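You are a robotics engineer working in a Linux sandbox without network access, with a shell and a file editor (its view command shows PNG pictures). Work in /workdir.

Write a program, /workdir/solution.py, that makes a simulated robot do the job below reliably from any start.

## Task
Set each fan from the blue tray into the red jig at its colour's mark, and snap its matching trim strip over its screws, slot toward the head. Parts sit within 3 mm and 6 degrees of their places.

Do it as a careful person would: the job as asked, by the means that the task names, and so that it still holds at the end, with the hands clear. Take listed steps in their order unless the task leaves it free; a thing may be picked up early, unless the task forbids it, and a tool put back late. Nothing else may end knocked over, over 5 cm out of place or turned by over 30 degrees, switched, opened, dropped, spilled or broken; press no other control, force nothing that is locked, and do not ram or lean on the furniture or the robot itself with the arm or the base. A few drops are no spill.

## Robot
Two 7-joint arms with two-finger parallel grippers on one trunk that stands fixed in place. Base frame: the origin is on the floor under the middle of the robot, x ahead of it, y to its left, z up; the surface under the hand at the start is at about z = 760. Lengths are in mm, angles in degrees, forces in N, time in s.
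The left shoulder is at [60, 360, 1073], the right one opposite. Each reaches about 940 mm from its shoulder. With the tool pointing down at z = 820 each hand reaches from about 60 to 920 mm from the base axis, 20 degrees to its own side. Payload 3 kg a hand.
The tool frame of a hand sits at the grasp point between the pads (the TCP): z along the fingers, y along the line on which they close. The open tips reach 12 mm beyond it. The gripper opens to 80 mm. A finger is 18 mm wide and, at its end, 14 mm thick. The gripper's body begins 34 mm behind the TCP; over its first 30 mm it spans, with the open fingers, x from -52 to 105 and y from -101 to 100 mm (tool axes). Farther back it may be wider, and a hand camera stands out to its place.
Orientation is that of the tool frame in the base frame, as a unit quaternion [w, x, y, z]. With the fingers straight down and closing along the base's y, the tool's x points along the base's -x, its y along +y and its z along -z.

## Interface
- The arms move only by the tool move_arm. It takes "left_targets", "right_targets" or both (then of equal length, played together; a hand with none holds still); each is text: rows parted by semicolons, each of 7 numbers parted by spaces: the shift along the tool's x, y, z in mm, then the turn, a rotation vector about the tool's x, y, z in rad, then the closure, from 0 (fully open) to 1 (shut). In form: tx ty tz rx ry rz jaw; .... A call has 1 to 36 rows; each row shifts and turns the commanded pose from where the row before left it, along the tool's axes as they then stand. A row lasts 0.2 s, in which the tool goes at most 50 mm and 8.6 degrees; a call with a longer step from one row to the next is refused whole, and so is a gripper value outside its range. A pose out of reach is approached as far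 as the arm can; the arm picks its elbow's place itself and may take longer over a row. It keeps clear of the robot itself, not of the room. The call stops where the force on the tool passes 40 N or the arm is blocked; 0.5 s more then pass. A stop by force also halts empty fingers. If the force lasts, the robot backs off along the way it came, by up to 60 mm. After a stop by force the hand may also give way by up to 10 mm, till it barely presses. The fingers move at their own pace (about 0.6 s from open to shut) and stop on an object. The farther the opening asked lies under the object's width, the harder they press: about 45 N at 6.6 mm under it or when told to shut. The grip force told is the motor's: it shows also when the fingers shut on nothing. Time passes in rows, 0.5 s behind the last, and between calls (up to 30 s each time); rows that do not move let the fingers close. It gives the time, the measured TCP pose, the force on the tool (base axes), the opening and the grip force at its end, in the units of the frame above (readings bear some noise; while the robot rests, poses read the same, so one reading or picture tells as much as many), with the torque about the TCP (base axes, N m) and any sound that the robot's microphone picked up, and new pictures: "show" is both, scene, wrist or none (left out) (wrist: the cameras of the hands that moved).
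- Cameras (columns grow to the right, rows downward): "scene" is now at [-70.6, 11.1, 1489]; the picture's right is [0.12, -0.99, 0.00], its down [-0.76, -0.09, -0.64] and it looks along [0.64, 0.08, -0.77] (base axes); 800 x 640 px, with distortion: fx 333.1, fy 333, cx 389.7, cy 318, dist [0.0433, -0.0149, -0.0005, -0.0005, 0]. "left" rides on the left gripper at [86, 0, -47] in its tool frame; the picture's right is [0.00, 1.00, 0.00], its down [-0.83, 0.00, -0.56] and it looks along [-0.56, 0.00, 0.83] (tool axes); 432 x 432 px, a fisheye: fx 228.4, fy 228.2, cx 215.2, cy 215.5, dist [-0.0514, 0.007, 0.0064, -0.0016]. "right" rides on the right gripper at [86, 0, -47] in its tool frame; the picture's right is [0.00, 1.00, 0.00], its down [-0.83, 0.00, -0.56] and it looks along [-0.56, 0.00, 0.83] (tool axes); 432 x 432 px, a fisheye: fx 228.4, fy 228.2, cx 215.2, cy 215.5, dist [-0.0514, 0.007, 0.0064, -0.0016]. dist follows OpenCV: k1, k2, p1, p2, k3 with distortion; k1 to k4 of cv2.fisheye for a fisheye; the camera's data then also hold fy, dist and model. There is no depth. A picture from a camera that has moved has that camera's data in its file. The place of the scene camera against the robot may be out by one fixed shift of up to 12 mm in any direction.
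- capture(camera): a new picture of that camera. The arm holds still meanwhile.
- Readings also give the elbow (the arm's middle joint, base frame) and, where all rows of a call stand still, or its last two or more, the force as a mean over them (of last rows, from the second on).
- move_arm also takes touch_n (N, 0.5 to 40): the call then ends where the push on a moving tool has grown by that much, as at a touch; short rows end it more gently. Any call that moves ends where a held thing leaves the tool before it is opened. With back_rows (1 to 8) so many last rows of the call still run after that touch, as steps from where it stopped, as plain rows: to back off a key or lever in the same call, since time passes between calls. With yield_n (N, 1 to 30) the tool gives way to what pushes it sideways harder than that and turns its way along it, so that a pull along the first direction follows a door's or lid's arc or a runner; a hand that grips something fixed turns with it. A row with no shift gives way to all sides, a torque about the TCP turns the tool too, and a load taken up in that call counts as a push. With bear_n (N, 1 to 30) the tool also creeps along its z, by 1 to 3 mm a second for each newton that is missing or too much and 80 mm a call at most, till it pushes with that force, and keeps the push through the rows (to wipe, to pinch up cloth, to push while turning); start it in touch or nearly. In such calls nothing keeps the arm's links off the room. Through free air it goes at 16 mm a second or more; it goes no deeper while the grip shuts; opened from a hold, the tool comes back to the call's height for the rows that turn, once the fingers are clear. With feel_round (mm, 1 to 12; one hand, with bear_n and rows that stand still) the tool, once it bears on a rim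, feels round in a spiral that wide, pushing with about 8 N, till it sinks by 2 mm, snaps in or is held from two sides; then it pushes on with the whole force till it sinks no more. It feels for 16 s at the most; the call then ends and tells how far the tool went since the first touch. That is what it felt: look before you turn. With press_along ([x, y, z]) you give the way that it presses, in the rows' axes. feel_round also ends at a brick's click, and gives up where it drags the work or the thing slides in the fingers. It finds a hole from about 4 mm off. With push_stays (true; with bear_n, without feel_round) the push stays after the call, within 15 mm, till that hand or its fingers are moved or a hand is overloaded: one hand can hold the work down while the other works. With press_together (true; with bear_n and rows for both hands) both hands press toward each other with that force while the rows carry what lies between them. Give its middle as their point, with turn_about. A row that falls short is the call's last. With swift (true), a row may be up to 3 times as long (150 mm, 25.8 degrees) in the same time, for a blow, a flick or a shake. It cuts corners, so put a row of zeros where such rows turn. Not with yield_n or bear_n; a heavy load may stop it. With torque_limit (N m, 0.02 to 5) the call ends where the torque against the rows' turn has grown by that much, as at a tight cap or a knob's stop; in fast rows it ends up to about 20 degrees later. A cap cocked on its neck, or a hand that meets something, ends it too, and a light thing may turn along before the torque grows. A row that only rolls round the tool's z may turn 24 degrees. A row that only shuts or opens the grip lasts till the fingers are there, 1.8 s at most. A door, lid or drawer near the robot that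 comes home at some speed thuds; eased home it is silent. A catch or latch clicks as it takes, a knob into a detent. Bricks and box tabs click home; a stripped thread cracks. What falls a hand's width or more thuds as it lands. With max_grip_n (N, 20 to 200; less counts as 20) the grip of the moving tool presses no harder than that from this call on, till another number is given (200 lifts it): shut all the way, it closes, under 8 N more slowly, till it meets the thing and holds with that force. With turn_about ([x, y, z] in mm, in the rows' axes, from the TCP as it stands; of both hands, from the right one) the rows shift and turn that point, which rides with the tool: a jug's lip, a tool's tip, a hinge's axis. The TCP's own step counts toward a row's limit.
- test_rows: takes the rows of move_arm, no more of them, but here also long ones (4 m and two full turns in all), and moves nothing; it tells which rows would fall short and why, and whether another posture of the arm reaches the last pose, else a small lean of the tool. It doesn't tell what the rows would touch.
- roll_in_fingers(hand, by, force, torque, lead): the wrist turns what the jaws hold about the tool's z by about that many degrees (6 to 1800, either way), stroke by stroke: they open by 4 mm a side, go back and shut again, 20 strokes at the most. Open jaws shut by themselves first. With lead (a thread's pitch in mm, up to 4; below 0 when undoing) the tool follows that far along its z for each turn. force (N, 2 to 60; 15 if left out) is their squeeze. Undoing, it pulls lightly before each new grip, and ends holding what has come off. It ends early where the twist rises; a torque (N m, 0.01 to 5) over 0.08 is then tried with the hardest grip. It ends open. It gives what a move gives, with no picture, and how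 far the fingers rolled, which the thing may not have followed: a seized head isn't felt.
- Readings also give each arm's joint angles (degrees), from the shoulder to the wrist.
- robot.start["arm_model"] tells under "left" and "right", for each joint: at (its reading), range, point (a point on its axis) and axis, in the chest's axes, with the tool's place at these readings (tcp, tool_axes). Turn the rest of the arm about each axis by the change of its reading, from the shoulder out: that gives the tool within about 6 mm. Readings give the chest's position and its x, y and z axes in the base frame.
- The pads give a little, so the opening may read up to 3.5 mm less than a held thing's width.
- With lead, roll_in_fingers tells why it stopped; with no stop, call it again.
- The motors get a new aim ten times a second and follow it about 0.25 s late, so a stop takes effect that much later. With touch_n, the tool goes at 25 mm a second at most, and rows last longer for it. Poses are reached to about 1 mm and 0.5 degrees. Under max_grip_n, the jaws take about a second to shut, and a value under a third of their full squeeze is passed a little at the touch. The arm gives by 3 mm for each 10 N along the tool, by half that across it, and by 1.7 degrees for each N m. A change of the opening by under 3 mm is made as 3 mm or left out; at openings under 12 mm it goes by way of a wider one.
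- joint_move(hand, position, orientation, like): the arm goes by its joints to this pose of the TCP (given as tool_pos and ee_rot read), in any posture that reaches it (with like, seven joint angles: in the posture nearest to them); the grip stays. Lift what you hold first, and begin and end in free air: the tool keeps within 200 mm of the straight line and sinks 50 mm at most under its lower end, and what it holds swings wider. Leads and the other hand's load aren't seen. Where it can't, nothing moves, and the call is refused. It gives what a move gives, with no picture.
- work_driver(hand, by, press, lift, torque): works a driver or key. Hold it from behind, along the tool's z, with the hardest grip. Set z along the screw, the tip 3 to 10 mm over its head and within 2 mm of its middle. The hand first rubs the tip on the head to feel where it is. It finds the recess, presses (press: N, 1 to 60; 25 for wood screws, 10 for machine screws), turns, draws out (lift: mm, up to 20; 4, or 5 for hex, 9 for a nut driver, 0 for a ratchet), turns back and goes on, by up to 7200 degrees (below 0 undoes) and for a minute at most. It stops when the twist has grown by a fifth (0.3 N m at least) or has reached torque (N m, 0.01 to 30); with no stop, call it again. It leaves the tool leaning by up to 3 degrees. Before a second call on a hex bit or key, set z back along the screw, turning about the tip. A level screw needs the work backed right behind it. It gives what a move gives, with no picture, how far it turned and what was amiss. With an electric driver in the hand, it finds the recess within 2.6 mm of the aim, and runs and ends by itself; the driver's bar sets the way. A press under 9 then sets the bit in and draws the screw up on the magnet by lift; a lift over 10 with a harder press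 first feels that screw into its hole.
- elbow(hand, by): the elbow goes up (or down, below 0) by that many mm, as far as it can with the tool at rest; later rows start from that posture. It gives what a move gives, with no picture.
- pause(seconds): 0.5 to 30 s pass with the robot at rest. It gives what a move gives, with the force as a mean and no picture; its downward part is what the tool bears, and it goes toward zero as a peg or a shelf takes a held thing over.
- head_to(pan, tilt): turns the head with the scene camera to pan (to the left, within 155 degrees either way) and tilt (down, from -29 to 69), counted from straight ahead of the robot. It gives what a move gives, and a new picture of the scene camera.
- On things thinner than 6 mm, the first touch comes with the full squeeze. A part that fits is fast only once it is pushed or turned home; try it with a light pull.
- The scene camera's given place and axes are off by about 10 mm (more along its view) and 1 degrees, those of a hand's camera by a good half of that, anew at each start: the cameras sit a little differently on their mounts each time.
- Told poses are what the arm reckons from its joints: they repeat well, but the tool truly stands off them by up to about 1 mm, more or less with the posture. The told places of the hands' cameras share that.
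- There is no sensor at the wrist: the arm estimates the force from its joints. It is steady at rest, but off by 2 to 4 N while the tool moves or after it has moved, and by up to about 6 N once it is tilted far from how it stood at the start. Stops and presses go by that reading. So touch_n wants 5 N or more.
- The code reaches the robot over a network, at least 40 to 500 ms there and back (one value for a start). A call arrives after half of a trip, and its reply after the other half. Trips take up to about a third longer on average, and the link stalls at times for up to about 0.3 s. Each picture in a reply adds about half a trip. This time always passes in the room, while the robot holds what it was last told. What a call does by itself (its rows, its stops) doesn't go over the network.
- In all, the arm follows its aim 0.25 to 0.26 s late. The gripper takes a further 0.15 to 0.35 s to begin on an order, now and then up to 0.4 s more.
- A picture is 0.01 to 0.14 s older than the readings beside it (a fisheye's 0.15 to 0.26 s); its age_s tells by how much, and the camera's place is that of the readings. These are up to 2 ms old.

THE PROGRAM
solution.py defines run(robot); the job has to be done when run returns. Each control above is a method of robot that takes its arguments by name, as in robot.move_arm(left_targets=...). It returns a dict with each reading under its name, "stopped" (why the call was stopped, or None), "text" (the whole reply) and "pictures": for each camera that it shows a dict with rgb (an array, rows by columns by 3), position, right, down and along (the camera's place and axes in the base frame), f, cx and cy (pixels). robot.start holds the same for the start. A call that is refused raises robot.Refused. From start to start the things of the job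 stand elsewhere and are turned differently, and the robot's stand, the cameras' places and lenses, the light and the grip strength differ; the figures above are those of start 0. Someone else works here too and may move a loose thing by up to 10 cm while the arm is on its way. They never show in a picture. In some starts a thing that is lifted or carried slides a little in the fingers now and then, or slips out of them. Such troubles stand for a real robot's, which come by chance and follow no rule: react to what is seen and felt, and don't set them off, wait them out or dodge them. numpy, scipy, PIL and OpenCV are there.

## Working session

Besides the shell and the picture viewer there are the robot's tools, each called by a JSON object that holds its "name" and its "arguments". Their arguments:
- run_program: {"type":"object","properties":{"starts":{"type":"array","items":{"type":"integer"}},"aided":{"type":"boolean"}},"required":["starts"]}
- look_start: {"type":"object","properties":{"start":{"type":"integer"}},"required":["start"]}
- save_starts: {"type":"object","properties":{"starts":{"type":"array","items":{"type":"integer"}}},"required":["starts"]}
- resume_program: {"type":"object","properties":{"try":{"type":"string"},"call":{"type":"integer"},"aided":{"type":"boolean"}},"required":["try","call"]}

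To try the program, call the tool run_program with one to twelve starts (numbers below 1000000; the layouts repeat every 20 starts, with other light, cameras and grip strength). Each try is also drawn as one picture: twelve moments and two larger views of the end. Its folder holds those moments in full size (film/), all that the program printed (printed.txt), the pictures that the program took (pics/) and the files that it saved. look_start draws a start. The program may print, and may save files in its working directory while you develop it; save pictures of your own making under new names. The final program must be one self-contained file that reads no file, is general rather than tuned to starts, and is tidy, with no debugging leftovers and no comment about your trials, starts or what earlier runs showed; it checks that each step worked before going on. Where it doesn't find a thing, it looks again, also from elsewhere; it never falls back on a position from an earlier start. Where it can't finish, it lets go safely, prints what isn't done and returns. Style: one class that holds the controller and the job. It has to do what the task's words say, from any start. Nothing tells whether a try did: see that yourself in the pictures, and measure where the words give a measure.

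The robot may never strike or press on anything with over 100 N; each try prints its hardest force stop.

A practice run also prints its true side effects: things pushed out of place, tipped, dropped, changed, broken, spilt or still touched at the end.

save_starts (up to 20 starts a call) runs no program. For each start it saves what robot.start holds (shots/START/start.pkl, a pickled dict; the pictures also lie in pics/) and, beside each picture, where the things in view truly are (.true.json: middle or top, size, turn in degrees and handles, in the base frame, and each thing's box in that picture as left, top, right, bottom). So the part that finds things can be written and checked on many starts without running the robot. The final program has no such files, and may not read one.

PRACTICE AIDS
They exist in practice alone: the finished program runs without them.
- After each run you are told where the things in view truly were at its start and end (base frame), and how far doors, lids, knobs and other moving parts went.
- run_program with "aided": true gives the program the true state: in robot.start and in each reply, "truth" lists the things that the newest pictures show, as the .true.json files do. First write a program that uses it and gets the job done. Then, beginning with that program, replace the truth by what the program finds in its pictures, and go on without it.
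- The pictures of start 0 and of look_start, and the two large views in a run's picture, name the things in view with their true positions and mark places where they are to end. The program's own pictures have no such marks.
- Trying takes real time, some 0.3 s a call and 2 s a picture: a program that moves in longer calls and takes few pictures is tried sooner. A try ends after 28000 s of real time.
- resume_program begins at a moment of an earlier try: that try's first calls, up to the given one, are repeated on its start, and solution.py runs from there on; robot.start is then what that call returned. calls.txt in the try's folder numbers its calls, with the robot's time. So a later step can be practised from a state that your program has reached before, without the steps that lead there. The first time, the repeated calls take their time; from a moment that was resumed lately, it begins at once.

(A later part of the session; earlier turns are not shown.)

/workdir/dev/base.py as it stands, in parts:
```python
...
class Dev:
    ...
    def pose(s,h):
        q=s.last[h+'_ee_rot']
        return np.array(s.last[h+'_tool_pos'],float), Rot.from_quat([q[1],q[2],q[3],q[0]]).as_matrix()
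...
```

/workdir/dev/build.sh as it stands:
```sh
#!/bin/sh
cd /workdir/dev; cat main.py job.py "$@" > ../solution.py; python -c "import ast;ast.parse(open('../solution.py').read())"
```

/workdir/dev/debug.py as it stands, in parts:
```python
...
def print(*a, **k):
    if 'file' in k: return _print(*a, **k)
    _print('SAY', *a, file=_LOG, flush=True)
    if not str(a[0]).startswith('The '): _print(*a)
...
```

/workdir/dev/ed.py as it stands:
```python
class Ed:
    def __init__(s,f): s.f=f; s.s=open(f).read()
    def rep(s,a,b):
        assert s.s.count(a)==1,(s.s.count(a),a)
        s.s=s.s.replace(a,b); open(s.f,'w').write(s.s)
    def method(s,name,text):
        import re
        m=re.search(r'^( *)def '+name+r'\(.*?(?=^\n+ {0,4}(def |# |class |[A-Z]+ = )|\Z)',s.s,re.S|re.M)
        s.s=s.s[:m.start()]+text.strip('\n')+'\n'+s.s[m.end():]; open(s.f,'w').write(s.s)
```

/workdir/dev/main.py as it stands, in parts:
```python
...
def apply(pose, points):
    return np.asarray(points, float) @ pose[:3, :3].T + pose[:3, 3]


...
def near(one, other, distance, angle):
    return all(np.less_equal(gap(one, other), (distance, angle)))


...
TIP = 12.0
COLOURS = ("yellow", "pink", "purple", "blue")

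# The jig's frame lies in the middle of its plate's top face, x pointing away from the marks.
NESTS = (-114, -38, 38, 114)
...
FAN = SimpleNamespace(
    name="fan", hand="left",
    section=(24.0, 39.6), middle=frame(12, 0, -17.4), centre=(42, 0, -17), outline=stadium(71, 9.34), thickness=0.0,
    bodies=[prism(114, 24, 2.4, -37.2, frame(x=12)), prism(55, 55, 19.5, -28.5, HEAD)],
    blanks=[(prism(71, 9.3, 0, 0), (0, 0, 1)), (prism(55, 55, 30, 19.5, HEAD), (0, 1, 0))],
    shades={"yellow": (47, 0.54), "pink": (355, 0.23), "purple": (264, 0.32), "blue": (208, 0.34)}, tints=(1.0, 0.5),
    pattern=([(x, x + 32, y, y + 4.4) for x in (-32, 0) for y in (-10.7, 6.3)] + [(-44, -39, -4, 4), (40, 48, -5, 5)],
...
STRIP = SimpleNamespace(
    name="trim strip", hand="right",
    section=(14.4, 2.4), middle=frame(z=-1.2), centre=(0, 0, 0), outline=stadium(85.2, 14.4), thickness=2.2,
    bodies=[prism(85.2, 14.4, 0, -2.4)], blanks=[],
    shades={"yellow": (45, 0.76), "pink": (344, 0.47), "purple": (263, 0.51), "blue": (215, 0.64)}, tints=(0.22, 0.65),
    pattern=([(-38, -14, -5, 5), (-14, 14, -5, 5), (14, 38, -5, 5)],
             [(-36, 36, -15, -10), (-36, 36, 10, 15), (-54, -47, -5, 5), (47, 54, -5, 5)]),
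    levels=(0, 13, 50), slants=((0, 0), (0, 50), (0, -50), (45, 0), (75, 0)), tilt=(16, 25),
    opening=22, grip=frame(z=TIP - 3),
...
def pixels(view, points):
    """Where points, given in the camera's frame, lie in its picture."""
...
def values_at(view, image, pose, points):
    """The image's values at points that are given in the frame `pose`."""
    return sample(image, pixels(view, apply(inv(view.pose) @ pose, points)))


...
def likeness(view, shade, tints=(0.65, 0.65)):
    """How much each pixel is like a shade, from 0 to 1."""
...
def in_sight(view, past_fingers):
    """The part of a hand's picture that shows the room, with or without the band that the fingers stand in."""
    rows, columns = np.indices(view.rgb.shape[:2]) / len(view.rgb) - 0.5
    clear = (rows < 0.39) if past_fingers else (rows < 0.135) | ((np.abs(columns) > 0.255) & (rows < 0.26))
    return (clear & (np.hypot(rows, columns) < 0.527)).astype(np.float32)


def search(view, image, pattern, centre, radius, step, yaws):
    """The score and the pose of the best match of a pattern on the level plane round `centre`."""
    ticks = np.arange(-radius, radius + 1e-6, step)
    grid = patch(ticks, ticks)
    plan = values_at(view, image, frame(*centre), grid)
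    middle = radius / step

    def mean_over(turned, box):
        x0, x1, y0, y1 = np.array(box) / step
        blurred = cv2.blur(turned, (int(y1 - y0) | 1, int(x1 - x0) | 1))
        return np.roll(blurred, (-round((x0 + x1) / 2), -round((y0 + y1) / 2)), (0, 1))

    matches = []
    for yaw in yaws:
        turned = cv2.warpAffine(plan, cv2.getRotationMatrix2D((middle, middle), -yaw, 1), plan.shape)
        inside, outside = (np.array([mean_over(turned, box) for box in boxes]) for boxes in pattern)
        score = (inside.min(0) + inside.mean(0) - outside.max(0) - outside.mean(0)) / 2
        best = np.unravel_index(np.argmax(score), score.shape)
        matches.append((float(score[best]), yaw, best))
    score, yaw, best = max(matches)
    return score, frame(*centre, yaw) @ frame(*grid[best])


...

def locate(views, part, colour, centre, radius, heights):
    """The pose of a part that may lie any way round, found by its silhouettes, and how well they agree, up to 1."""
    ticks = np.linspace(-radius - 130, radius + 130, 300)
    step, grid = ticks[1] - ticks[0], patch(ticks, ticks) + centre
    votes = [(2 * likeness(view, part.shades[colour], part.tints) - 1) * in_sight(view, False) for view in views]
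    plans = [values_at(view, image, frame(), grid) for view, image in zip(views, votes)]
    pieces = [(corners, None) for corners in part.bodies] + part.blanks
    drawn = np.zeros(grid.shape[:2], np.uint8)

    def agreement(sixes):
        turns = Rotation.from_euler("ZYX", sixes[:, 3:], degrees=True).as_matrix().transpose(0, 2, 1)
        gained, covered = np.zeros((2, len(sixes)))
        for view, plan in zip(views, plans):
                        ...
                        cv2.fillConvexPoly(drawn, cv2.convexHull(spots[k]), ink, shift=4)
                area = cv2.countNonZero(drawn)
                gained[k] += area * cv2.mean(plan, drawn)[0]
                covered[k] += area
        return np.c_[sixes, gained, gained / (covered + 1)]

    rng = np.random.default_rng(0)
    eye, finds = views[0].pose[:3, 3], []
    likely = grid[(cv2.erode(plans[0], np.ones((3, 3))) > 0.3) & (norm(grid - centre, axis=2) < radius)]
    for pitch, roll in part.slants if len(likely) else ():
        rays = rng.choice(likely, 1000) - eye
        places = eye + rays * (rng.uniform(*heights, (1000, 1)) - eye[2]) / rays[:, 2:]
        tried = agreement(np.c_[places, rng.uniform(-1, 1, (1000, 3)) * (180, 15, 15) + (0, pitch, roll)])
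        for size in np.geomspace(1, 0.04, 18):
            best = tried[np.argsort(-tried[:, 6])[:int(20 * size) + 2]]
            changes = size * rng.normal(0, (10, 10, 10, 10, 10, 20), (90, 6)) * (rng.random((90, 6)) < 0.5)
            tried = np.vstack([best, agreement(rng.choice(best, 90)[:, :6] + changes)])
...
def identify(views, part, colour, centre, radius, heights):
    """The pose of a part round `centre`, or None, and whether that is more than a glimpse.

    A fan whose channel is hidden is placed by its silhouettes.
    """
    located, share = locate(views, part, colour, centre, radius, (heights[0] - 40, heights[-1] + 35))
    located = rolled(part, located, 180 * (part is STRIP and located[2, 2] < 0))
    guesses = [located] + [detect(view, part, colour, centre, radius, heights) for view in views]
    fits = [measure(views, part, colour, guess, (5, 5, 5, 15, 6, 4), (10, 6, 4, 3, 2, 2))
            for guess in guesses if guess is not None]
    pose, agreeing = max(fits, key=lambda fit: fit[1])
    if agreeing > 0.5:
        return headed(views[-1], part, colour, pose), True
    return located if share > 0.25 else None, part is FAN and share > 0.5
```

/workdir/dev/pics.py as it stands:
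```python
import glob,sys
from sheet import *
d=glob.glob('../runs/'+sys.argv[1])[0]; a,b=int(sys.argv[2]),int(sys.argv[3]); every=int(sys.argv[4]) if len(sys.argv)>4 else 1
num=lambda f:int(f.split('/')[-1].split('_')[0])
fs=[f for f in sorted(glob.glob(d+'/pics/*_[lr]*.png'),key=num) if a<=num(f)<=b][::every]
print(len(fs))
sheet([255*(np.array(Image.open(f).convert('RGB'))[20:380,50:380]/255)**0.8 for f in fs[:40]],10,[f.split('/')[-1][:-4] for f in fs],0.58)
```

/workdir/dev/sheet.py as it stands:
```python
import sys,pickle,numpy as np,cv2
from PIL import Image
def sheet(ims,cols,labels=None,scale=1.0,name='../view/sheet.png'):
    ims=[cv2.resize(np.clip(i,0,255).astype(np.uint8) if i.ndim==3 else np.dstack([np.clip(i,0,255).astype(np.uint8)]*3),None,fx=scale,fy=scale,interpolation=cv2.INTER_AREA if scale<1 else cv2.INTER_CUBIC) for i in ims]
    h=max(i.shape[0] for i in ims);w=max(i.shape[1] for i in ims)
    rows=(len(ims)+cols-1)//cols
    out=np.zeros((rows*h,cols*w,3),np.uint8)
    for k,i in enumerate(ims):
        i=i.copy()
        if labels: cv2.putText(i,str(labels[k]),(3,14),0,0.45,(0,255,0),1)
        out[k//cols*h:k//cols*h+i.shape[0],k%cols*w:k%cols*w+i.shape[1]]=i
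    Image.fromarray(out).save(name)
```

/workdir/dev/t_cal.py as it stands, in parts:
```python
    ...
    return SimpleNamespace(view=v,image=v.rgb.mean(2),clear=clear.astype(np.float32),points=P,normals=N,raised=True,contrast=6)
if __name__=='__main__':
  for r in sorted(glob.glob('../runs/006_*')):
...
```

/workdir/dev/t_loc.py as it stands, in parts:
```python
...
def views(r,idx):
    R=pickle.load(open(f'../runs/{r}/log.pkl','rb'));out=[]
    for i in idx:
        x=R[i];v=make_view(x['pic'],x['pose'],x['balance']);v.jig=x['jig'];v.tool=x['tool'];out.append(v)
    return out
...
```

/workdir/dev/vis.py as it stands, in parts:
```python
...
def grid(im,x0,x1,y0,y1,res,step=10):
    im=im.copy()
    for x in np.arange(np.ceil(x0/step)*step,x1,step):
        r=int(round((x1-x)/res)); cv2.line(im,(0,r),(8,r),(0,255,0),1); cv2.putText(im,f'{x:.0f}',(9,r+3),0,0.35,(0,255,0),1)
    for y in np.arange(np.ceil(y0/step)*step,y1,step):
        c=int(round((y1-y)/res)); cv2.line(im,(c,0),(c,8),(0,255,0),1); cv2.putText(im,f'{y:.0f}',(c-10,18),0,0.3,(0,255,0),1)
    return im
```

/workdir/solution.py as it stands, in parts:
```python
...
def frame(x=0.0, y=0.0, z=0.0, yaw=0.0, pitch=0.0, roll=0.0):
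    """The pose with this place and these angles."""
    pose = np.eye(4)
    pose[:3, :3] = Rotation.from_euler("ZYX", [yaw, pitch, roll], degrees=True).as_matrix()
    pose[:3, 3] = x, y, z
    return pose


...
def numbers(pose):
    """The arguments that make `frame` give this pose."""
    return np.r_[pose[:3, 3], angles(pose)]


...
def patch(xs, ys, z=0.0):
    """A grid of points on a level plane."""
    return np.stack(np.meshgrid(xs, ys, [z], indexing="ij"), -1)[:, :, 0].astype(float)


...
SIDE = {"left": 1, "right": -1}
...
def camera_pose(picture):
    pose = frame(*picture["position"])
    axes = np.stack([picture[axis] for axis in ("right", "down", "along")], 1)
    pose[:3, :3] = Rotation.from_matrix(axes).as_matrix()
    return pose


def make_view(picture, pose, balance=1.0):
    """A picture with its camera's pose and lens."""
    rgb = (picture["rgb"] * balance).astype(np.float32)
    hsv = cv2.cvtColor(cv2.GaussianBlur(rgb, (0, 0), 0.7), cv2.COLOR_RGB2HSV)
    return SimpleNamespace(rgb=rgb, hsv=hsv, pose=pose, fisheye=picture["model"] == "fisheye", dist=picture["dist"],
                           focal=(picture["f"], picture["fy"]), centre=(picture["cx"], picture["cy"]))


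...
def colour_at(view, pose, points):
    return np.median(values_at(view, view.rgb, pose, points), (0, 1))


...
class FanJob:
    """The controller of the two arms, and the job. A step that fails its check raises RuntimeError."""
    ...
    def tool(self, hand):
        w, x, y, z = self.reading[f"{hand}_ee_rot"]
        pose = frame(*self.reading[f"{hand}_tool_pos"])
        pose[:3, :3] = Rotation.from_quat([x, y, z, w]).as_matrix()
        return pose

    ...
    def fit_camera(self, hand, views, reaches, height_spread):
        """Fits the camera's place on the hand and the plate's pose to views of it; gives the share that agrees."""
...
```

View /workdir/view/sheet.png

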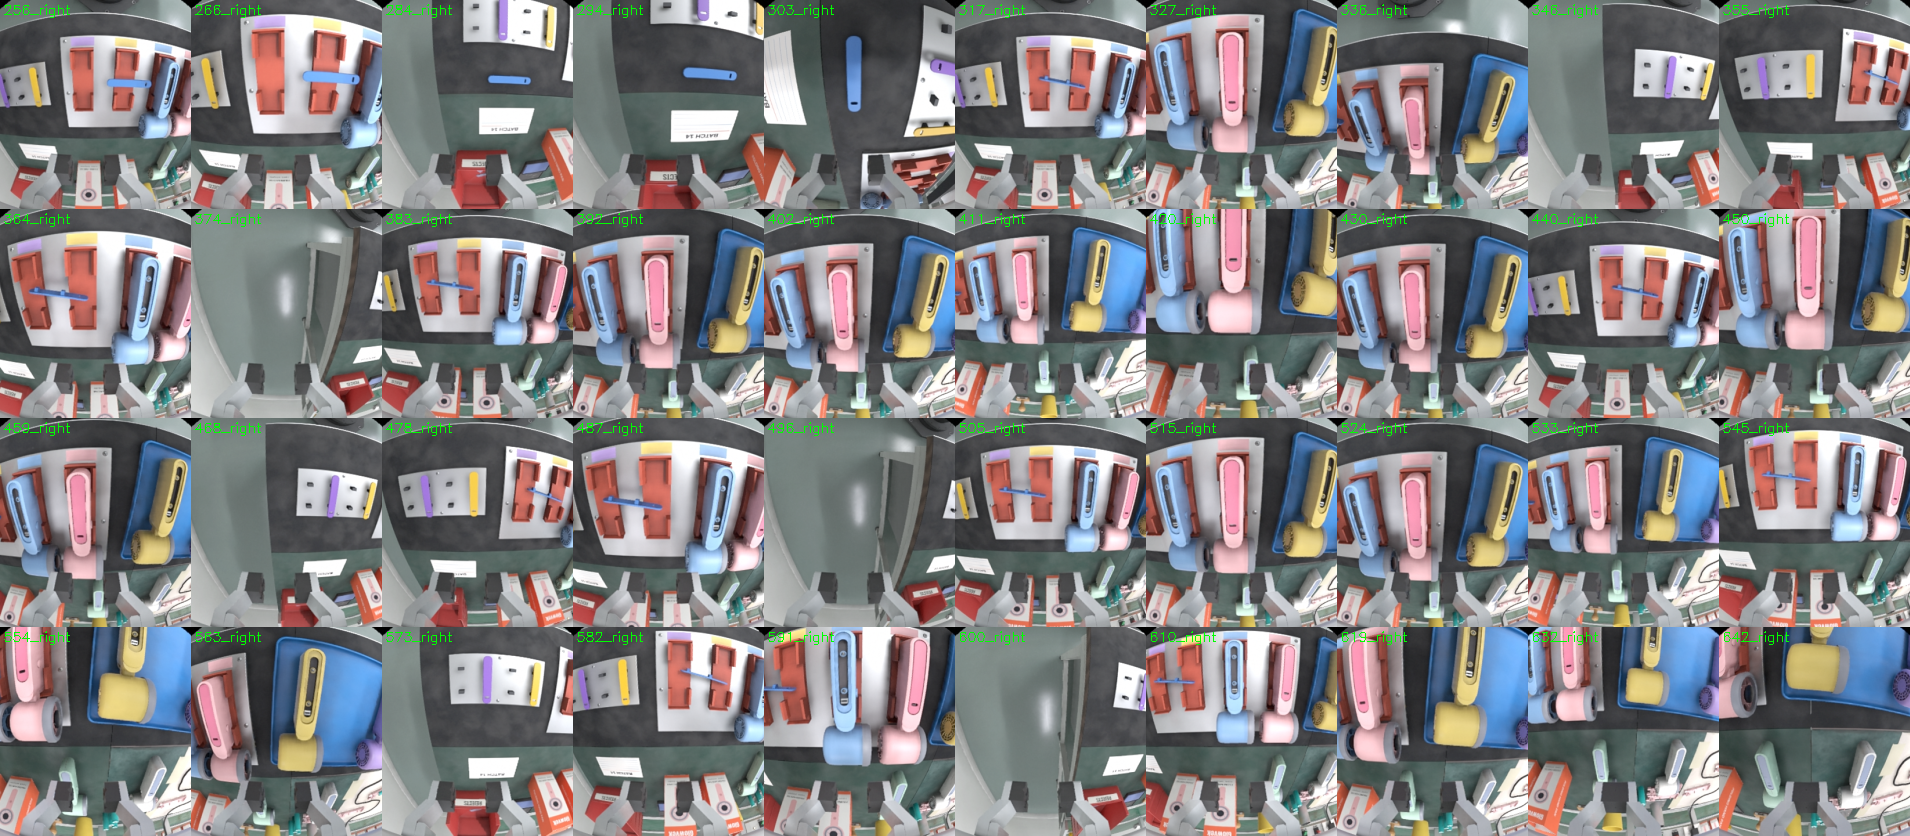

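```bash
cd /workdir/dev; python - <<'EOF'
import glob
from sheet import *
num=lambda f:int(f.split('/')[-1].split('_')[0])
ims=[];lab=[]
for d,sel in (('032_start112',lambda fs:[f for f in fs if num(f) in (182,185,226,327,392,450)]+fs[-2:]),('031_start100',lambda fs:fs[-2:])):
    for f in sel(sorted(glob.glob(f'../runs/{d}/pics/*_right.png'),key=num)):
        im=np.array(Image.open(f).convert('RGB')); x=335 if num(f)==226 else 216
        ims.append(255*(im[50:350,x-55:x+55]/255)**0.8); lab.append(d[-3:]+' '+str(num(f)))
sheet(ims,10,lab,1.72)
EOF
sed -n 183,195p ../runs/032_start112/calls.txt; cat ../runs/032_start112/pics/317_right.json
```

```text
183 318.1 s move_arm
184 319.3 s pause
185 319.4 s capture
186 320.7 s move_arm
187 321.8 s pause
188 321.9 s capture
189 325.8 s move_arm
190 329.8 s move_arm
191 331.0 s pause
192 331.1 s capture
193 332.4 s move_arm
194 333.6 s pause
195 333.7 s capture
{"position": [395.8, -101.3, 1004.2], "right": [0.0009, 1.0, 0.0024], "down": [0.8249, -0.0021, 0.5652], "along": [0.5652, 0.0016, -0.8249], "f": 228.4, "cx": 215.2, "cy": 215.5, "fy": 228.2, "dist": [-0.0514, 0.007, 0.0064, -0.0016], "model": "fisheye", "age_s": 0.199}
```

View /workdir/view/sheet.png

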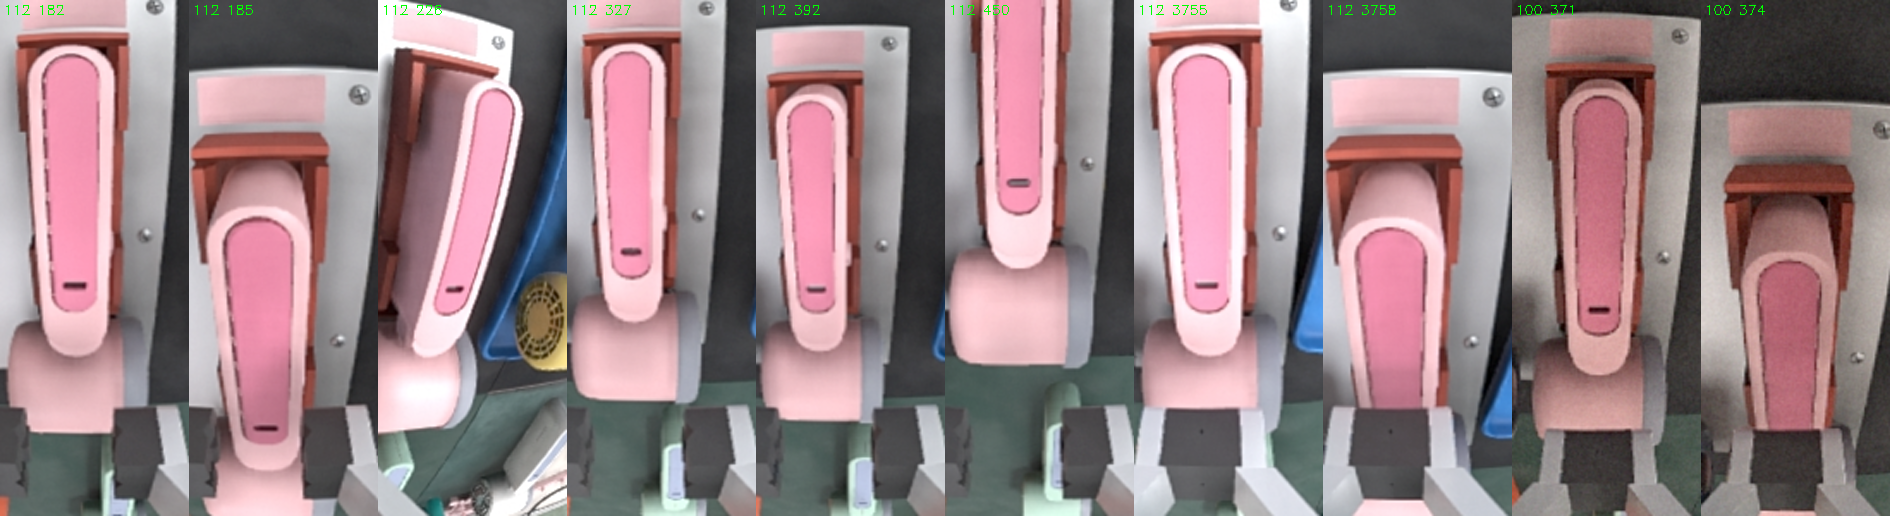

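```bash
cd /workdir/dev; python pics.py 032_start112 640 3700 21
```

```text
40
```

View /workdir/view/sheet.png

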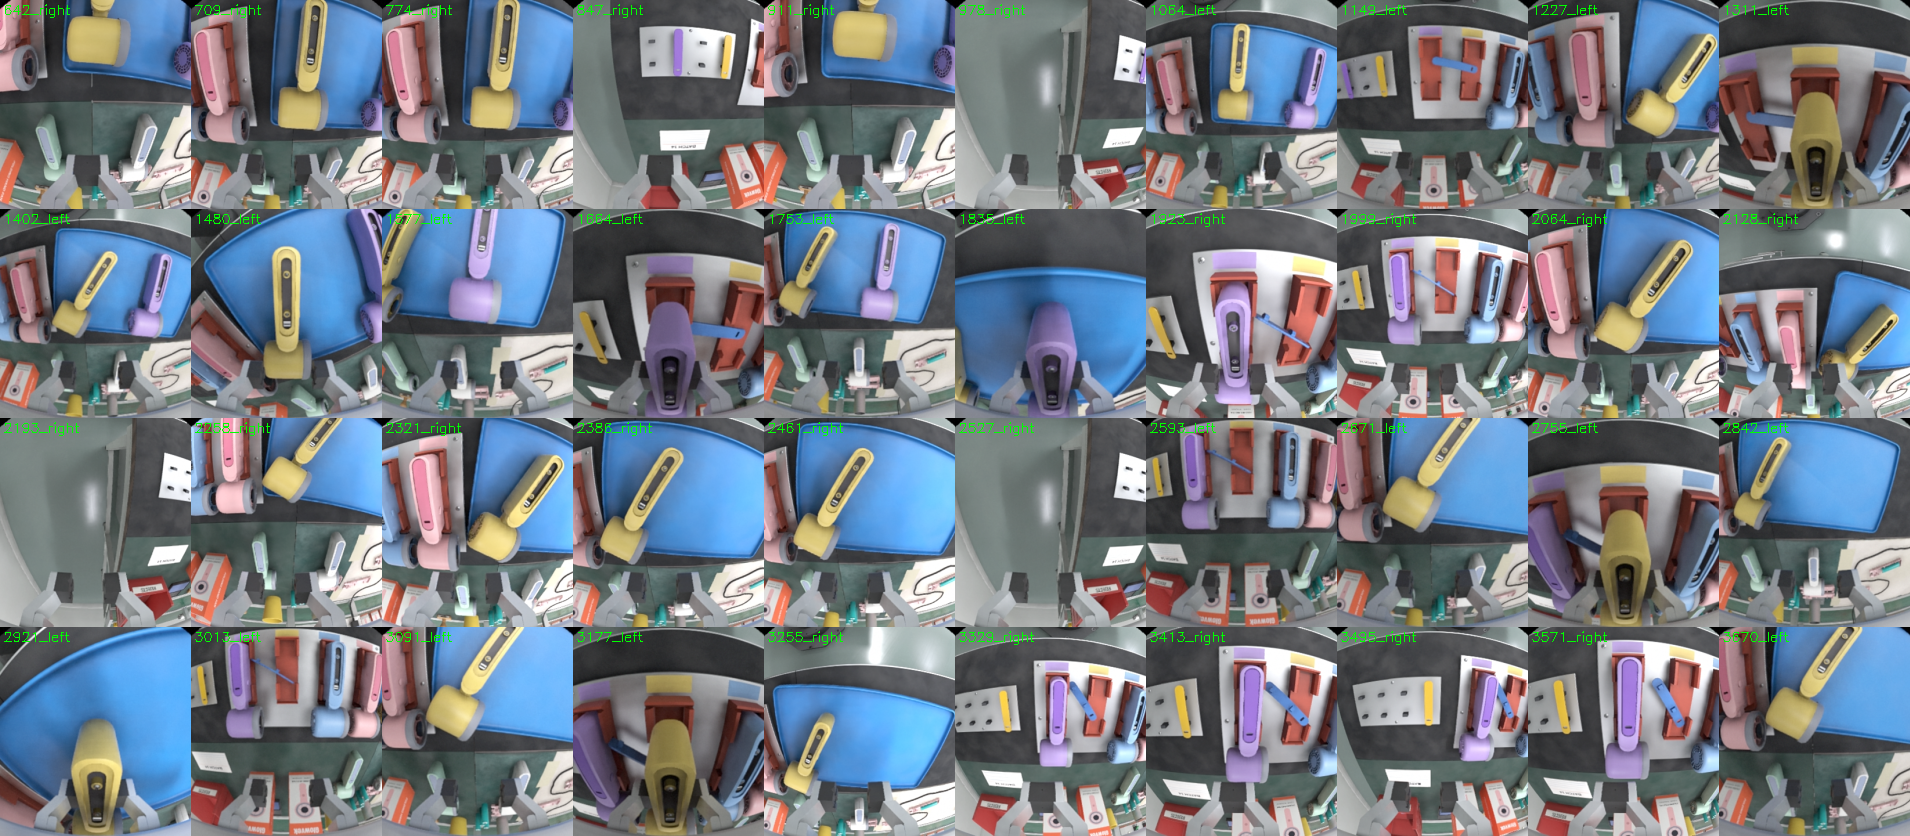

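```bash
cd /workdir/dev; ./build.sh; cp ../solution.py /workdir/dev/solution_v7.py; ls ../runs/032_start112/pics | sort -n | head -30 | grep png | tr '\n' ' '; cat > off.py <<'EOF'
import sys,glob,json,pickle,importlib
sys.path.insert(0,'/workdir')
from solution import *
from PIL import Image
np.set_printoptions(precision=1,suppress=True,linewidth=200)
num=lambda f:int(f.split('/')[-1].split('_')[0])
TOLD=np.eye(4); TOLD[:3,3]=86,0,-47; TOLD[:3,:3]=Rotation.from_matrix(np.array([[0,1,0],[-.8241,0,-.5664],[-.5664,0,.8241]]).T).as_matrix()
def load(f):
    p=json.load(open(f[:-3]+'json')); p['rgb']=np.array(Image.open(f).convert('RGB')); return p
def files(run,hand): return sorted(glob.glob(f'../runs/{run}/pics/*_{hand}.png'),key=num)
def calib(run,jx,jy):
    j=FanJob.__new__(FanJob); j.mount={};j.jig={};j.balance={}
    for h in SIDE:
        fs=[f for f in files(run,h) if num(f)>0][:5]; views=[]
        j.mount[h]=TOLD.copy(); j.jig[h]=frame(jx,jy,767)
        for f in fs:
            p=load(f); v=make_view(p,camera_pose(p)); v.tool=v.pose@inv(TOLD); views.append(v)
            j.fit_camera(h,views,(24,14,8,4,2),0.5)
        print(h,[num(f) for f in fs],j.fit_camera(h,views,(6,3,2,2),0.05),numbers(j.jig[h]),j.mount[h][:3,3])
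        for v in views: v.pose=v.tool@j.mount[h]
        grey=colour_at(views[0],j.jig[h],patch(range(55,90,5),range(-120,121,10))); j.balance[h]=grey.mean()/grey
    return dict(mount=j.mount,jig=j.jig,balance=j.balance)
def view(S,f):
    h=f.split('_')[-1][:-4]; p=load(f); t=camera_pose(p)@inv(TOLD); v=make_view(p,t@S['mount'][h],S['balance'][h]); v.tool=t; return v
if __name__=='__main__':
    pickle.dump(calib('032_start112',503,0),open('s112.pkl','wb'))
EOF
python off.py
```

```text
000_left.png 000_right.png 000_scene.png 005_right.png 008_right.png 012_right.png 016_right.png 020_right.png 028_left.png 032_left.png 036_left.png 039_left.png 043_left.png 050_left.png 053_left.png left [28, 32, 36, 39, 43] 1.0 [502.9   0.2 767.    0.1  -0.1  -0. ] [ 84.3   0.1 -51.1]
right [5, 8, 12, 16, 20] 1.0 [503.3   0.4 767.   -0.1  -0.1  -0. ] [ 78.7   5.  -44.6]
```

```bash
cd /workdir/dev; nproc; cat > t_edge.py <<'EOF'
from off import *
import time, solution
from multiprocessing import Pool
cv2.setNumThreads(1)
S=pickle.load(open('s112.pkl','rb')); J=S['jig']['right']
F={num(f):f for f in files('032_start112','right')}
ns=sorted(F)
def case(a):
    first,radius,ahead=a
    k=ns.index(first); vs=[view(S,F[n]) for n in ns[k:k+3]]
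    c=(vs[0].tool[:3,3]+vs[1].tool[:3,3])/2; c[0]-=ahead; c[2]=J[2,3]+25
    H=J[2,3]+np.array(STRIP.levels); t=time.time()
    loc,share=locate(vs,STRIP,'blue',c,radius,(H[0]-40,H[-1]+35))
    t=time.time()-t
    pose,sure=identify(vs,STRIP,'blue',c,radius,H)
    return f"{first} c={apply(inv(J),c)[:2]} r={radius} loc={numbers(inv(J)@loc)} {share:.2f} {t:.0f}s id={None if pose is None else numbers(inv(J)@pose)} {sure}"
if __name__=='__main__':
    cs=[(int(a.split(':')[0]),int(a.split(':')[1]),-5 if a.split(':')[1]=='150' else 25) for a in sys.argv[1:]]
    with Pool(4) as p: print('\n'.join(p.map(case,cs)))
EOF
python - <<'EOF'
from off import *
S=pickle.load(open('s112.pkl','rb')); J=S['jig']['right']
print(' '.join(f"{num(f)}:{tuple(int(x) for x in apply(inv(J),view(S,f).tool[:3,3]))}".replace(' ','') for f in files('032_start112','right') if 315<num(f)<400 or 1990<num(f)<2012 or 3325<num(f)<3345))
EOF
time python t_edge.py 317:150 327:50 355:150 364:50
```

```text
2
317:(-20,-101,190) 320:(-20,38,189) 323:(23,-31,189) 327:(9,119,134) 330:(8,251,135) 333:(53,189,134) 336:(-60,131,134) 339:(-61,272,134) 342:(-15,203,134) 346:(-1,-391,188) 349:(-5,-250,189) 352:(41,-319,189) 355:(-4,-210,190) 358:(-4,-69,189) 361:(39,-140,190) 364:(-2,-26,134) 367:(-3,114,134) 370:(41,43,134) 374:(-6,-569,191) 377:(-3,-429,189) 380:(41,-499,189) 383:(-6,-30,189) 386:(-4,109,189) 389:(40,40,189) 392:(-7,120,134) 395:(-8,248,134) 399:(37,191,134) 1993:(41,-319,189) 1996:(-4,-210,190) 1999:(-5,-69,189) 2002:(40,-140,190) 2005:(0,-22,134) 2008:(0,117,134) 2011:(45,48,134) 3329:(-17,-131,189) 3332:(-18,7,190) 3335:(27,-62,189) 3338:(-1,-137,135) 3341:(-2,3,134) 3344:(42,-66,135)
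317 c=[-16.3 -31.5] r=150 loc=[-505.3   -1.6 -764.5    0.1    0.1    0. ] 0.00 0s id=[-15.3 190.5   5.2  -6.   -2.2 -74. ] True
327 c=[-16.6 185.2] r=50 loc=[-69.8 202.4  16.2 -10.9  11.    7. ] 0.72 3s id=[-69.8 202.4  16.2 -10.9  11.    7. ] False
355 c=[   0.4 -140. ] r=150 loc=[-505.3   -1.6 -764.5    0.1    0.1    0. ] 0.00 0s id=[-27.8  44.8  50.7  -0.7  -2.6 -30.4] True
364 c=[-28.1  43.6] r=50 loc=[-505.3   -1.6 -764.5    0.1    0.1    0. ] 0.00 0s id=None False
real	0m4.886s
user	0m6.857s
sys	0m0.304s
```

```bash
cd /workdir/dev; python - <<'EOF'
from off import *
from sheet import sheet
S=pickle.load(open('s112.pkl','rb')); J=S['jig']['right']
F={num(f):f for f in files('032_start112','right')}
ims=[];l2=[];lab=[]
for n in (317,320,323,355,358,361,364,1999,2002,2005):
    v=view(S,F[n]); c=pixels(v,apply(inv(v.pose)@J,[(-15,-70,15)]))[0].astype(int)
    sl=np.s_[max(c[1]-45,0):c[1]+45,max(c[0]-62,0):c[0]+62]
    ims.append(v.rgb[sl]); l2.append(255*likeness(v,STRIP.shades['blue'],STRIP.tints)[sl]); lab.append(n)
sheet(ims+l2,10,lab+lab,1.55)
EOF
```

```text
(no output)
```

View /workdir/view/sheet.png

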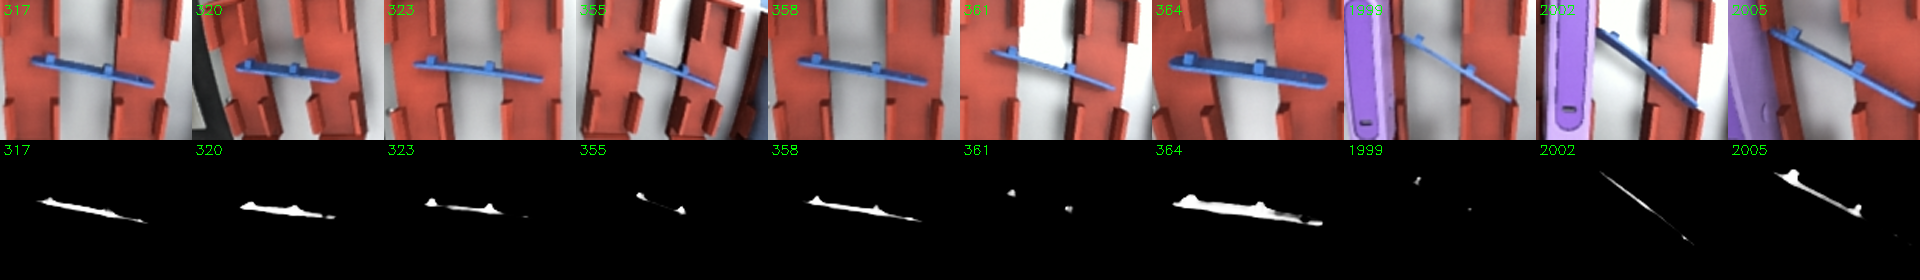

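```bash
cd /workdir/dev; cat > /tmp/e.py <<'EOF'
from ed import Ed
m=Ed('main.py')
m.rep("slants=((0, 0), (0, 50), (0, -50), (45, 0), (75, 0))","slants=((0, 0), (0, 50), (0, -50), (0, 90), (45, 0), (75, 0))")
m.rep("likely = grid[(cv2.erode(plans[0], np.ones((3, 3))) > 0.3) & (norm(grid - centre, axis=2) < radius)]","likely = grid[(cv2.blur(plans[0], (3, 3)) > 0.1) & (norm(grid - centre, axis=2) < radius)]")
m.rep('''COLOURS = ("yellow", "pink", "purple", "blue")
''','''COLOURS = ("yellow", "pink", "purple", "blue")
TRAY_COLOUR = "blue"
''')
m.rep('''def search(view,''','''def hide_tray(view, jig):
    """Blacks out all that lies on the tray's side of the jig."""
    corners = [(999, 150, 15), (-999, 150, 15), (-999, -999, 15), (999, -999, 15), (999, 150, 15)]
    border = np.vstack([np.linspace(one, other, 200) for one, other in zip(corners, corners[1:])])
    spots = np.int32(pixels(view, apply(inv(view.pose) @ jig, border)))
    hidden = cv2.fillPoly(np.zeros(view.rgb.shape[:2], np.uint8), [spots], 1) == 0
    view.rgb[hidden] = view.hsv[hidden] = 0


def search(view,''')
EOF
PYTHONPATH=. python /tmp/e.py; ./build.sh; cat > t_edge.py <<'EOF'
from off import *
import time, solution
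from multiprocessing import Pool
cv2.setNumThreads(1)
S=pickle.load(open('s112.pkl','rb')); J=S['jig']['right']
F={num(f):f for f in files('032_start112','right')}
def case(a):
    ns,c,radius=a
    vs=[view(S,F[n]) for n in ns]
    for v in vs: hide_tray(v,J)
    c=apply(J,(*c,25))
    H=J[2,3]+np.array(STRIP.levels); t=time.time()
    loc,share=locate(vs,STRIP,'blue',c,radius,(H[0]-40,H[-1]+35))
    t=time.time()-t
    pose,sure=identify(vs,STRIP,'blue',c,radius,H)
    return f"{ns} r={radius} loc={numbers(inv(J)@loc)} {share:.2f} {t:.0f}s id={None if pose is None else numbers(inv(J)@pose)} {sure}"
if __name__=='__main__':
    cs=[((317,320,323),(-16,-31),150),((317,320,323),(-16,-70),50),((327,330,333),(-16,185),50),((355,358,361),(0,-140),150),((364,367,370),(-16,-70),50),((383,386,389),(0,40),150),((1996,1999,2002),(0,-140),150),((2005,2008,2011),(-16,-70),50)]
    with Pool(2) as p: print('\n'.join(p.map(case,cs)))
EOF
time python t_edge.py
```

```text
(317, 320, 323) r=150 loc=[ -3.8 -79.2 -17.1 -42.4  66.7 -33. ] 0.03 2s id=None False
(317, 320, 323) r=50 loc=[ -6.  -82.5 -12.9 -62.7  59.9 -47.4] 0.09 2s id=[ -18.   -84.1   22.4 -100.8    3.1  -80. ] True
(327, 330, 333) r=50 loc=[-505.3   -1.6 -764.5    0.1    0.1    0. ] 0.00 0s id=None False
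(355, 358, 361) r=150 loc=[ 10.  -26.9 -70.   39.9  69.1  37.8] -0.82 2s id=[-27.8  44.8  50.7  -0.7  -2.6 -30.5] True
(364, 367, 370) r=50 loc=[-14.3 -76.5  13.4  84.3 -11.9  71.7] 0.29 3s id=[ -13.1  -73.8   17.5 -101.     1.3  -88.7] True
(383, 386, 389) r=150 loc=[ -7.3 -84.7 -10.9 -67.8  56.3 -53.2] 0.15 2s id=[-16.1 -83.7  13.8  84.3 -26.6  73.6] True
(1996, 1999, 2002) r=150 loc=[-505.3   -1.6 -764.5    0.1    0.1    0. ] 0.00 0s id=[ -25.6   48.4   46.1 -179.5    0.3   34.3] True
(2005, 2008, 2011) r=50 loc=[-17.3 -66.9  13.8  55.9   1.2  64.2] -0.04 2s id=[ -16.6  -63.    16.3 -120.9    3.1  -81.5] True
real	0m19.087s
user	0m34.299s
sys	0m0.564s
```

```bash
cd /workdir/dev; cat > /tmp/e.py <<'EOF'
from ed import Ed
m=Ed('main.py')
m.rep('''def locate(views,''','''def stain(view, part, colour):
    """How much each pixel is like a part. A strip is widened, since on its edge it is only a line."""
    return cv2.dilate(likeness(view, part.shades[colour], part.tints), np.ones((part.swell, part.swell)))


def locate(views,''')
m.rep("votes = [(2 * likeness(view, part.shades[colour], part.tints) - 1) * in_sight(view, False) for view in views]","votes = [(2 * stain(view, part, colour) - 1) * in_sight(view, False) for view in views]")
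m.rep("tints=(1.0, 0.5),","tints=(1.0, 0.5), swell=1,")
m.rep("tints=(0.22, 0.65),","tints=(0.22, 0.65), swell=int(__import__('os').environ.get('SW',3)),")
m.rep('''    pose, agreeing = max(fits, key=lambda fit: fit[1])
    if agreeing''','''    spine = patch(range(-36, 37, 3), [0])
    fits = [(pose, agreeing) for pose, agreeing in fits if part is FAN
            or np.mean([values_at(view, stain(view, part, colour), pose, spine) for view in views]) > 0.25]
    pose, agreeing = max(fits, key=lambda fit: fit[1], default=(None, 0))
    if agreeing''')
EOF
PYTHONPATH=. python /tmp/e.py; ./build.sh; for s in 3 5; do SW=$s python t_edge.py; echo; done; cat t_loc.py | head -30
```

```text
(317, 320, 323) r=150 loc=[-14.8 -78.7  12.2  81.2  -9.1  77.7] 0.35 2s id=[-14.7 -73.6  15.3  79.2  -3.2 104.9] True
(317, 320, 323) r=50 loc=[-15.7 -75.4  16.9  81.8  -8.4  76.6] 0.40 2s id=[-14.7 -73.5  15.3  79.2  -3.2 105. ] True
(327, 330, 333) r=50 loc=[-505.3   -1.6 -764.5    0.1    0.1    0. ] 0.00 0s id=None False
(355, 358, 361) r=150 loc=[ -7.6 -78.3 -15.7  60.1  48.9  88.5] -0.06 2s id=[ -14.1  -68.9   14.8 -103.8  -16.  -117.3] True
(364, 367, 370) r=50 loc=[-14.8 -75.   15.1  80.4  -5.   76.9] 0.61 2s id=[ -13.3  -74.    17.8 -101.2    1.   -88.4] True
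(383, 386, 389) r=150 loc=[-15.5 -73.6  16.8  82.8 -13.1  78.7] 0.40 2s id=[-14.7 -73.8  15.7  79.3  -4.4  99.9] True
(1996, 1999, 2002) r=150 loc=[-505.3   -1.6 -764.5    0.1    0.1    0. ] 0.00 0s id=None False
(2005, 2008, 2011) r=50 loc=[-19.2 -66.8  16.1  61.9  -7.9  64.2] 0.44 2s id=[-21.1 -55.8  28.   58.4  -1.7  70.1] True

(317, 320, 323) r=150 loc=[-16.2 -80.2  15.5 -94.3  18.1 -84.3] 0.56 2s id=[-14.6 -73.9  14.9  79.2  -3.4 104.6] True
(317, 320, 323) r=50 loc=[-14.3 -74.2  13.8  78.6   0.1  87.2] 0.53 2s id=[-14.7 -73.5  15.2  79.   -2.7 105.4] True
(327, 330, 333) r=50 loc=[-505.3   -1.6 -764.5    0.1    0.1    0. ] 0.00 0s id=None False
(355, 358, 361) r=150 loc=[ -10.2  -79.2   -7.3 -118.9  -47.6  -90.6] 0.26 2s id=[ -12.3  -78.    -7.3 -118.9  -47.6   89.4] False
(364, 367, 370) r=50 loc=[-14.7 -73.5  15.8  79.8  -2.9  85.5] 0.71 2s id=[-13.2 -73.9  17.7  78.9  -1.1  89.1] True
(383, 386, 389) r=150 loc=[-15.2 -76.5  14.9 -97.6  11.8 -86.2] 0.58 2s id=[-14.7 -73.8  15.7  79.3  -4.3 100.1] True
(1996, 1999, 2002) r=150 loc=[-505.3   -1.6 -764.5    0.1    0.1    0. ] 0.00 0s id=None False
(2005, 2008, 2011) r=50 loc=[-17.7 -63.1  17.2  59.7  -4.   74.5] 0.55 2s id=[ -16.6  -63.    16.3 -120.8    3.5  -81.4] True

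from t_res import *
import time
def views(r,idx):
    R=pickle.load(open(f'../runs/{r}/log.pkl','rb'));out=[]
    for i in idx:
        x=R[i];v=make_view(x['pic'],x['pose'],x['balance']);v.jig=x['jig'];v.tool=x['tool'];out.append(v)
    return out
def paint(v,pose,part,k=1.5,size=130):
    U=[pixels(v,apply(inv(v.pose)@pose,P)) for P in part.bodies+[b[0] for b in part.blanks]]
    c=np.clip(np.vstack(U).mean(0).astype(int),size,432-size)
    im=cv2.resize(np.clip(v.rgb,0,255).astype(np.uint8)[c[1]-size:c[1]+size,c[0]-size*2//3:c[0]+size*2//3],None,fx=k,fy=k)
    for n,u in enumerate(U): cv2.polylines(im,[cv2.convexHull(((u-c+[size*2//3,size]+.5)*k-.5).round().astype(np.int32))],True,(0,255,0) if n<len(part.bodies) else (255,0,0))
    return im
if __name__=='__main__':
    ims=[]
    for r,idx,c,ctr in [('012_start41',(14,16,17),'pink',(0,186)),('012_start41',(82,83,84),'yellow',(0,35)),('012_start43',(14,16,17),'pink',(0,235)),('012_start45',(67,68,69),'blue',(0,157)),('012_start45',(200,201,202),'purple',(0,154)),('012_start43',(82,85,87),'yellow',(0,-38)),('012_start40',(63,64,65),'purple',(0,-42)),('011_start26',(10,11),'pink',(0,290))]:
        V=views(r,idx);J=V[0].jig;t=time.time()
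        p,s=locate(V,FAN,c,apply(J,(*ctr,30)),130,J[2,3]+np.array([10,80]))
        print(r,c,[(inv(J)@v.tool)[:3,3].round().tolist() for v in V],six(inv(J)@p),round(s,2),round(time.time()-t,1))
        ims+=[paint(v,p,FAN) for v in V[:2]]
    sheet(ims,8,scale=0.92)
```

```bash
cd /workdir/dev; sed -i "s/swell=int(__import__('os').environ.get('SW',3))/swell=5/" main.py; ./build.sh; cat > t_reg.py <<'EOF'
from off import *
import re
from multiprocessing import Pool
cv2.setNumThreads(1)
def run(d):
    R=pickle.load(open(d+'/log.pkl','rb')); out=[]; n=0; nf=0
    for l in open(d+'/log.txt'):
        m=re.match(r'  identify +(\w+) (\w+) \[(.*?)\] round \[(.*?)\] (\d+) (.*)',l)
        if not m: continue
        part=FAN if m[1]=='fan' else STRIP
        if part is FAN:
            nf+=1
            if nf>2: continue
        idx=[int(x) for x in m[3].split(',')]; J=R[idx[0]]['jig']
        vs=[make_view(R[i]['pic'],R[i]['pose'],R[i]['balance']) for i in idx]
        if part is STRIP and m[2]=='blue':
            for v in vs: hide_tray(v,J)
        c=apply(J,[float(x) for x in m[4].split()])
        pose,sure=identify(vs,part,m[2],c,int(m[5]),J[2,3]+np.array(part.levels))
        old=m[6]; osure=not old.startswith('None'); o=re.search(r'\[(.*)\]',old); o=frame(*[float(x) for x in o[1].split()]) if o else None
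        new=None if pose is None else inv(J)@pose; n+=1
        same=(osure==sure) and ((o is None)==(new is None)) and (o is None or near(o,new,*((6,20) if m[5]=='50' else (25,400))))
        if not same: out.append(f"{d[8:]} {m[1]} {m[2]} {idx[0]} r{m[5]} old {osure} {None if o is None else numbers(o).round().astype(int)} new {sure} {None if new is None else numbers(new).round().astype(int)}")
    return n,out
if __name__=='__main__':
    ds=[d for p in sys.argv[1:] for d in sorted(glob.glob('../runs/'+p))]
    with Pool(2) as p: r=p.map(run,ds,1)
    print(sum(x[0] for x in r)); print('\n'.join(l for x in r for l in x[1]))
EOF
time python t_reg.py '028*' '030*'
```

```text
150
028_start93 fan purple 123 r50 old True [   1  -73   41  -93   22 -167] new True [ -7 -87  74 -89  22  -2]
030_start89 strip yellow 109 r150 old True [ -13 -197    5   76    1   40] new False [  9 -43  19 166  27 -35]
real	4m11.252s
user	8m5.006s
sys	0m4.505s
```

```bash
cd /workdir/dev; python dg.py 028_start93 | grep -A4 "fan purple"; python dg.py 030_start89 | grep -A7 "strip yellow"; python - <<'EOF'
import pickle
from sheet import *
ims=[];lab=[]
for r,idx in (('028_start93',(123,124,125)),('030_start89',(109,110,111))):
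    R=pickle.load(open(f'../runs/{r}/log.pkl','rb'))
    for i in idx: ims.append(255*(np.clip(R[i]['pic']['rgb']*R[i]['balance'],0,255)[20:330,30:400]/255)**0.8); lab.append(i)
sheet(ims,6,lab,0.85)
EOF
```

```text
DROP fan purple at [ -17. -106. 104. -90.] 120
  purple fan: practice drop.
    id 123 1 -73 41 -93 22 -167
  unwind right [51, 10, -37, 150, 105, 90, -67] [-4, -15, -8, 140, -2, 5
  purple fan: it lay upside down and had to be turned over.
DROP strip yellow at [ -14. -208. 45. 82.] 109
  yellow strip: practice drop.
  unwind left [29, -18, -45, 137, -16, 56, -6] [-8, -13, -10, 138, -3, 5
    id 112 -13 -197 5 77 0 41
    id 118 -9 -194 5 68 0 40
    id 124 -7 -190 3 68 3 4
    id 130 110 -275 -1 90 0 -15
DROP fan purple at [-16. 251. 101. -90.] 143
```

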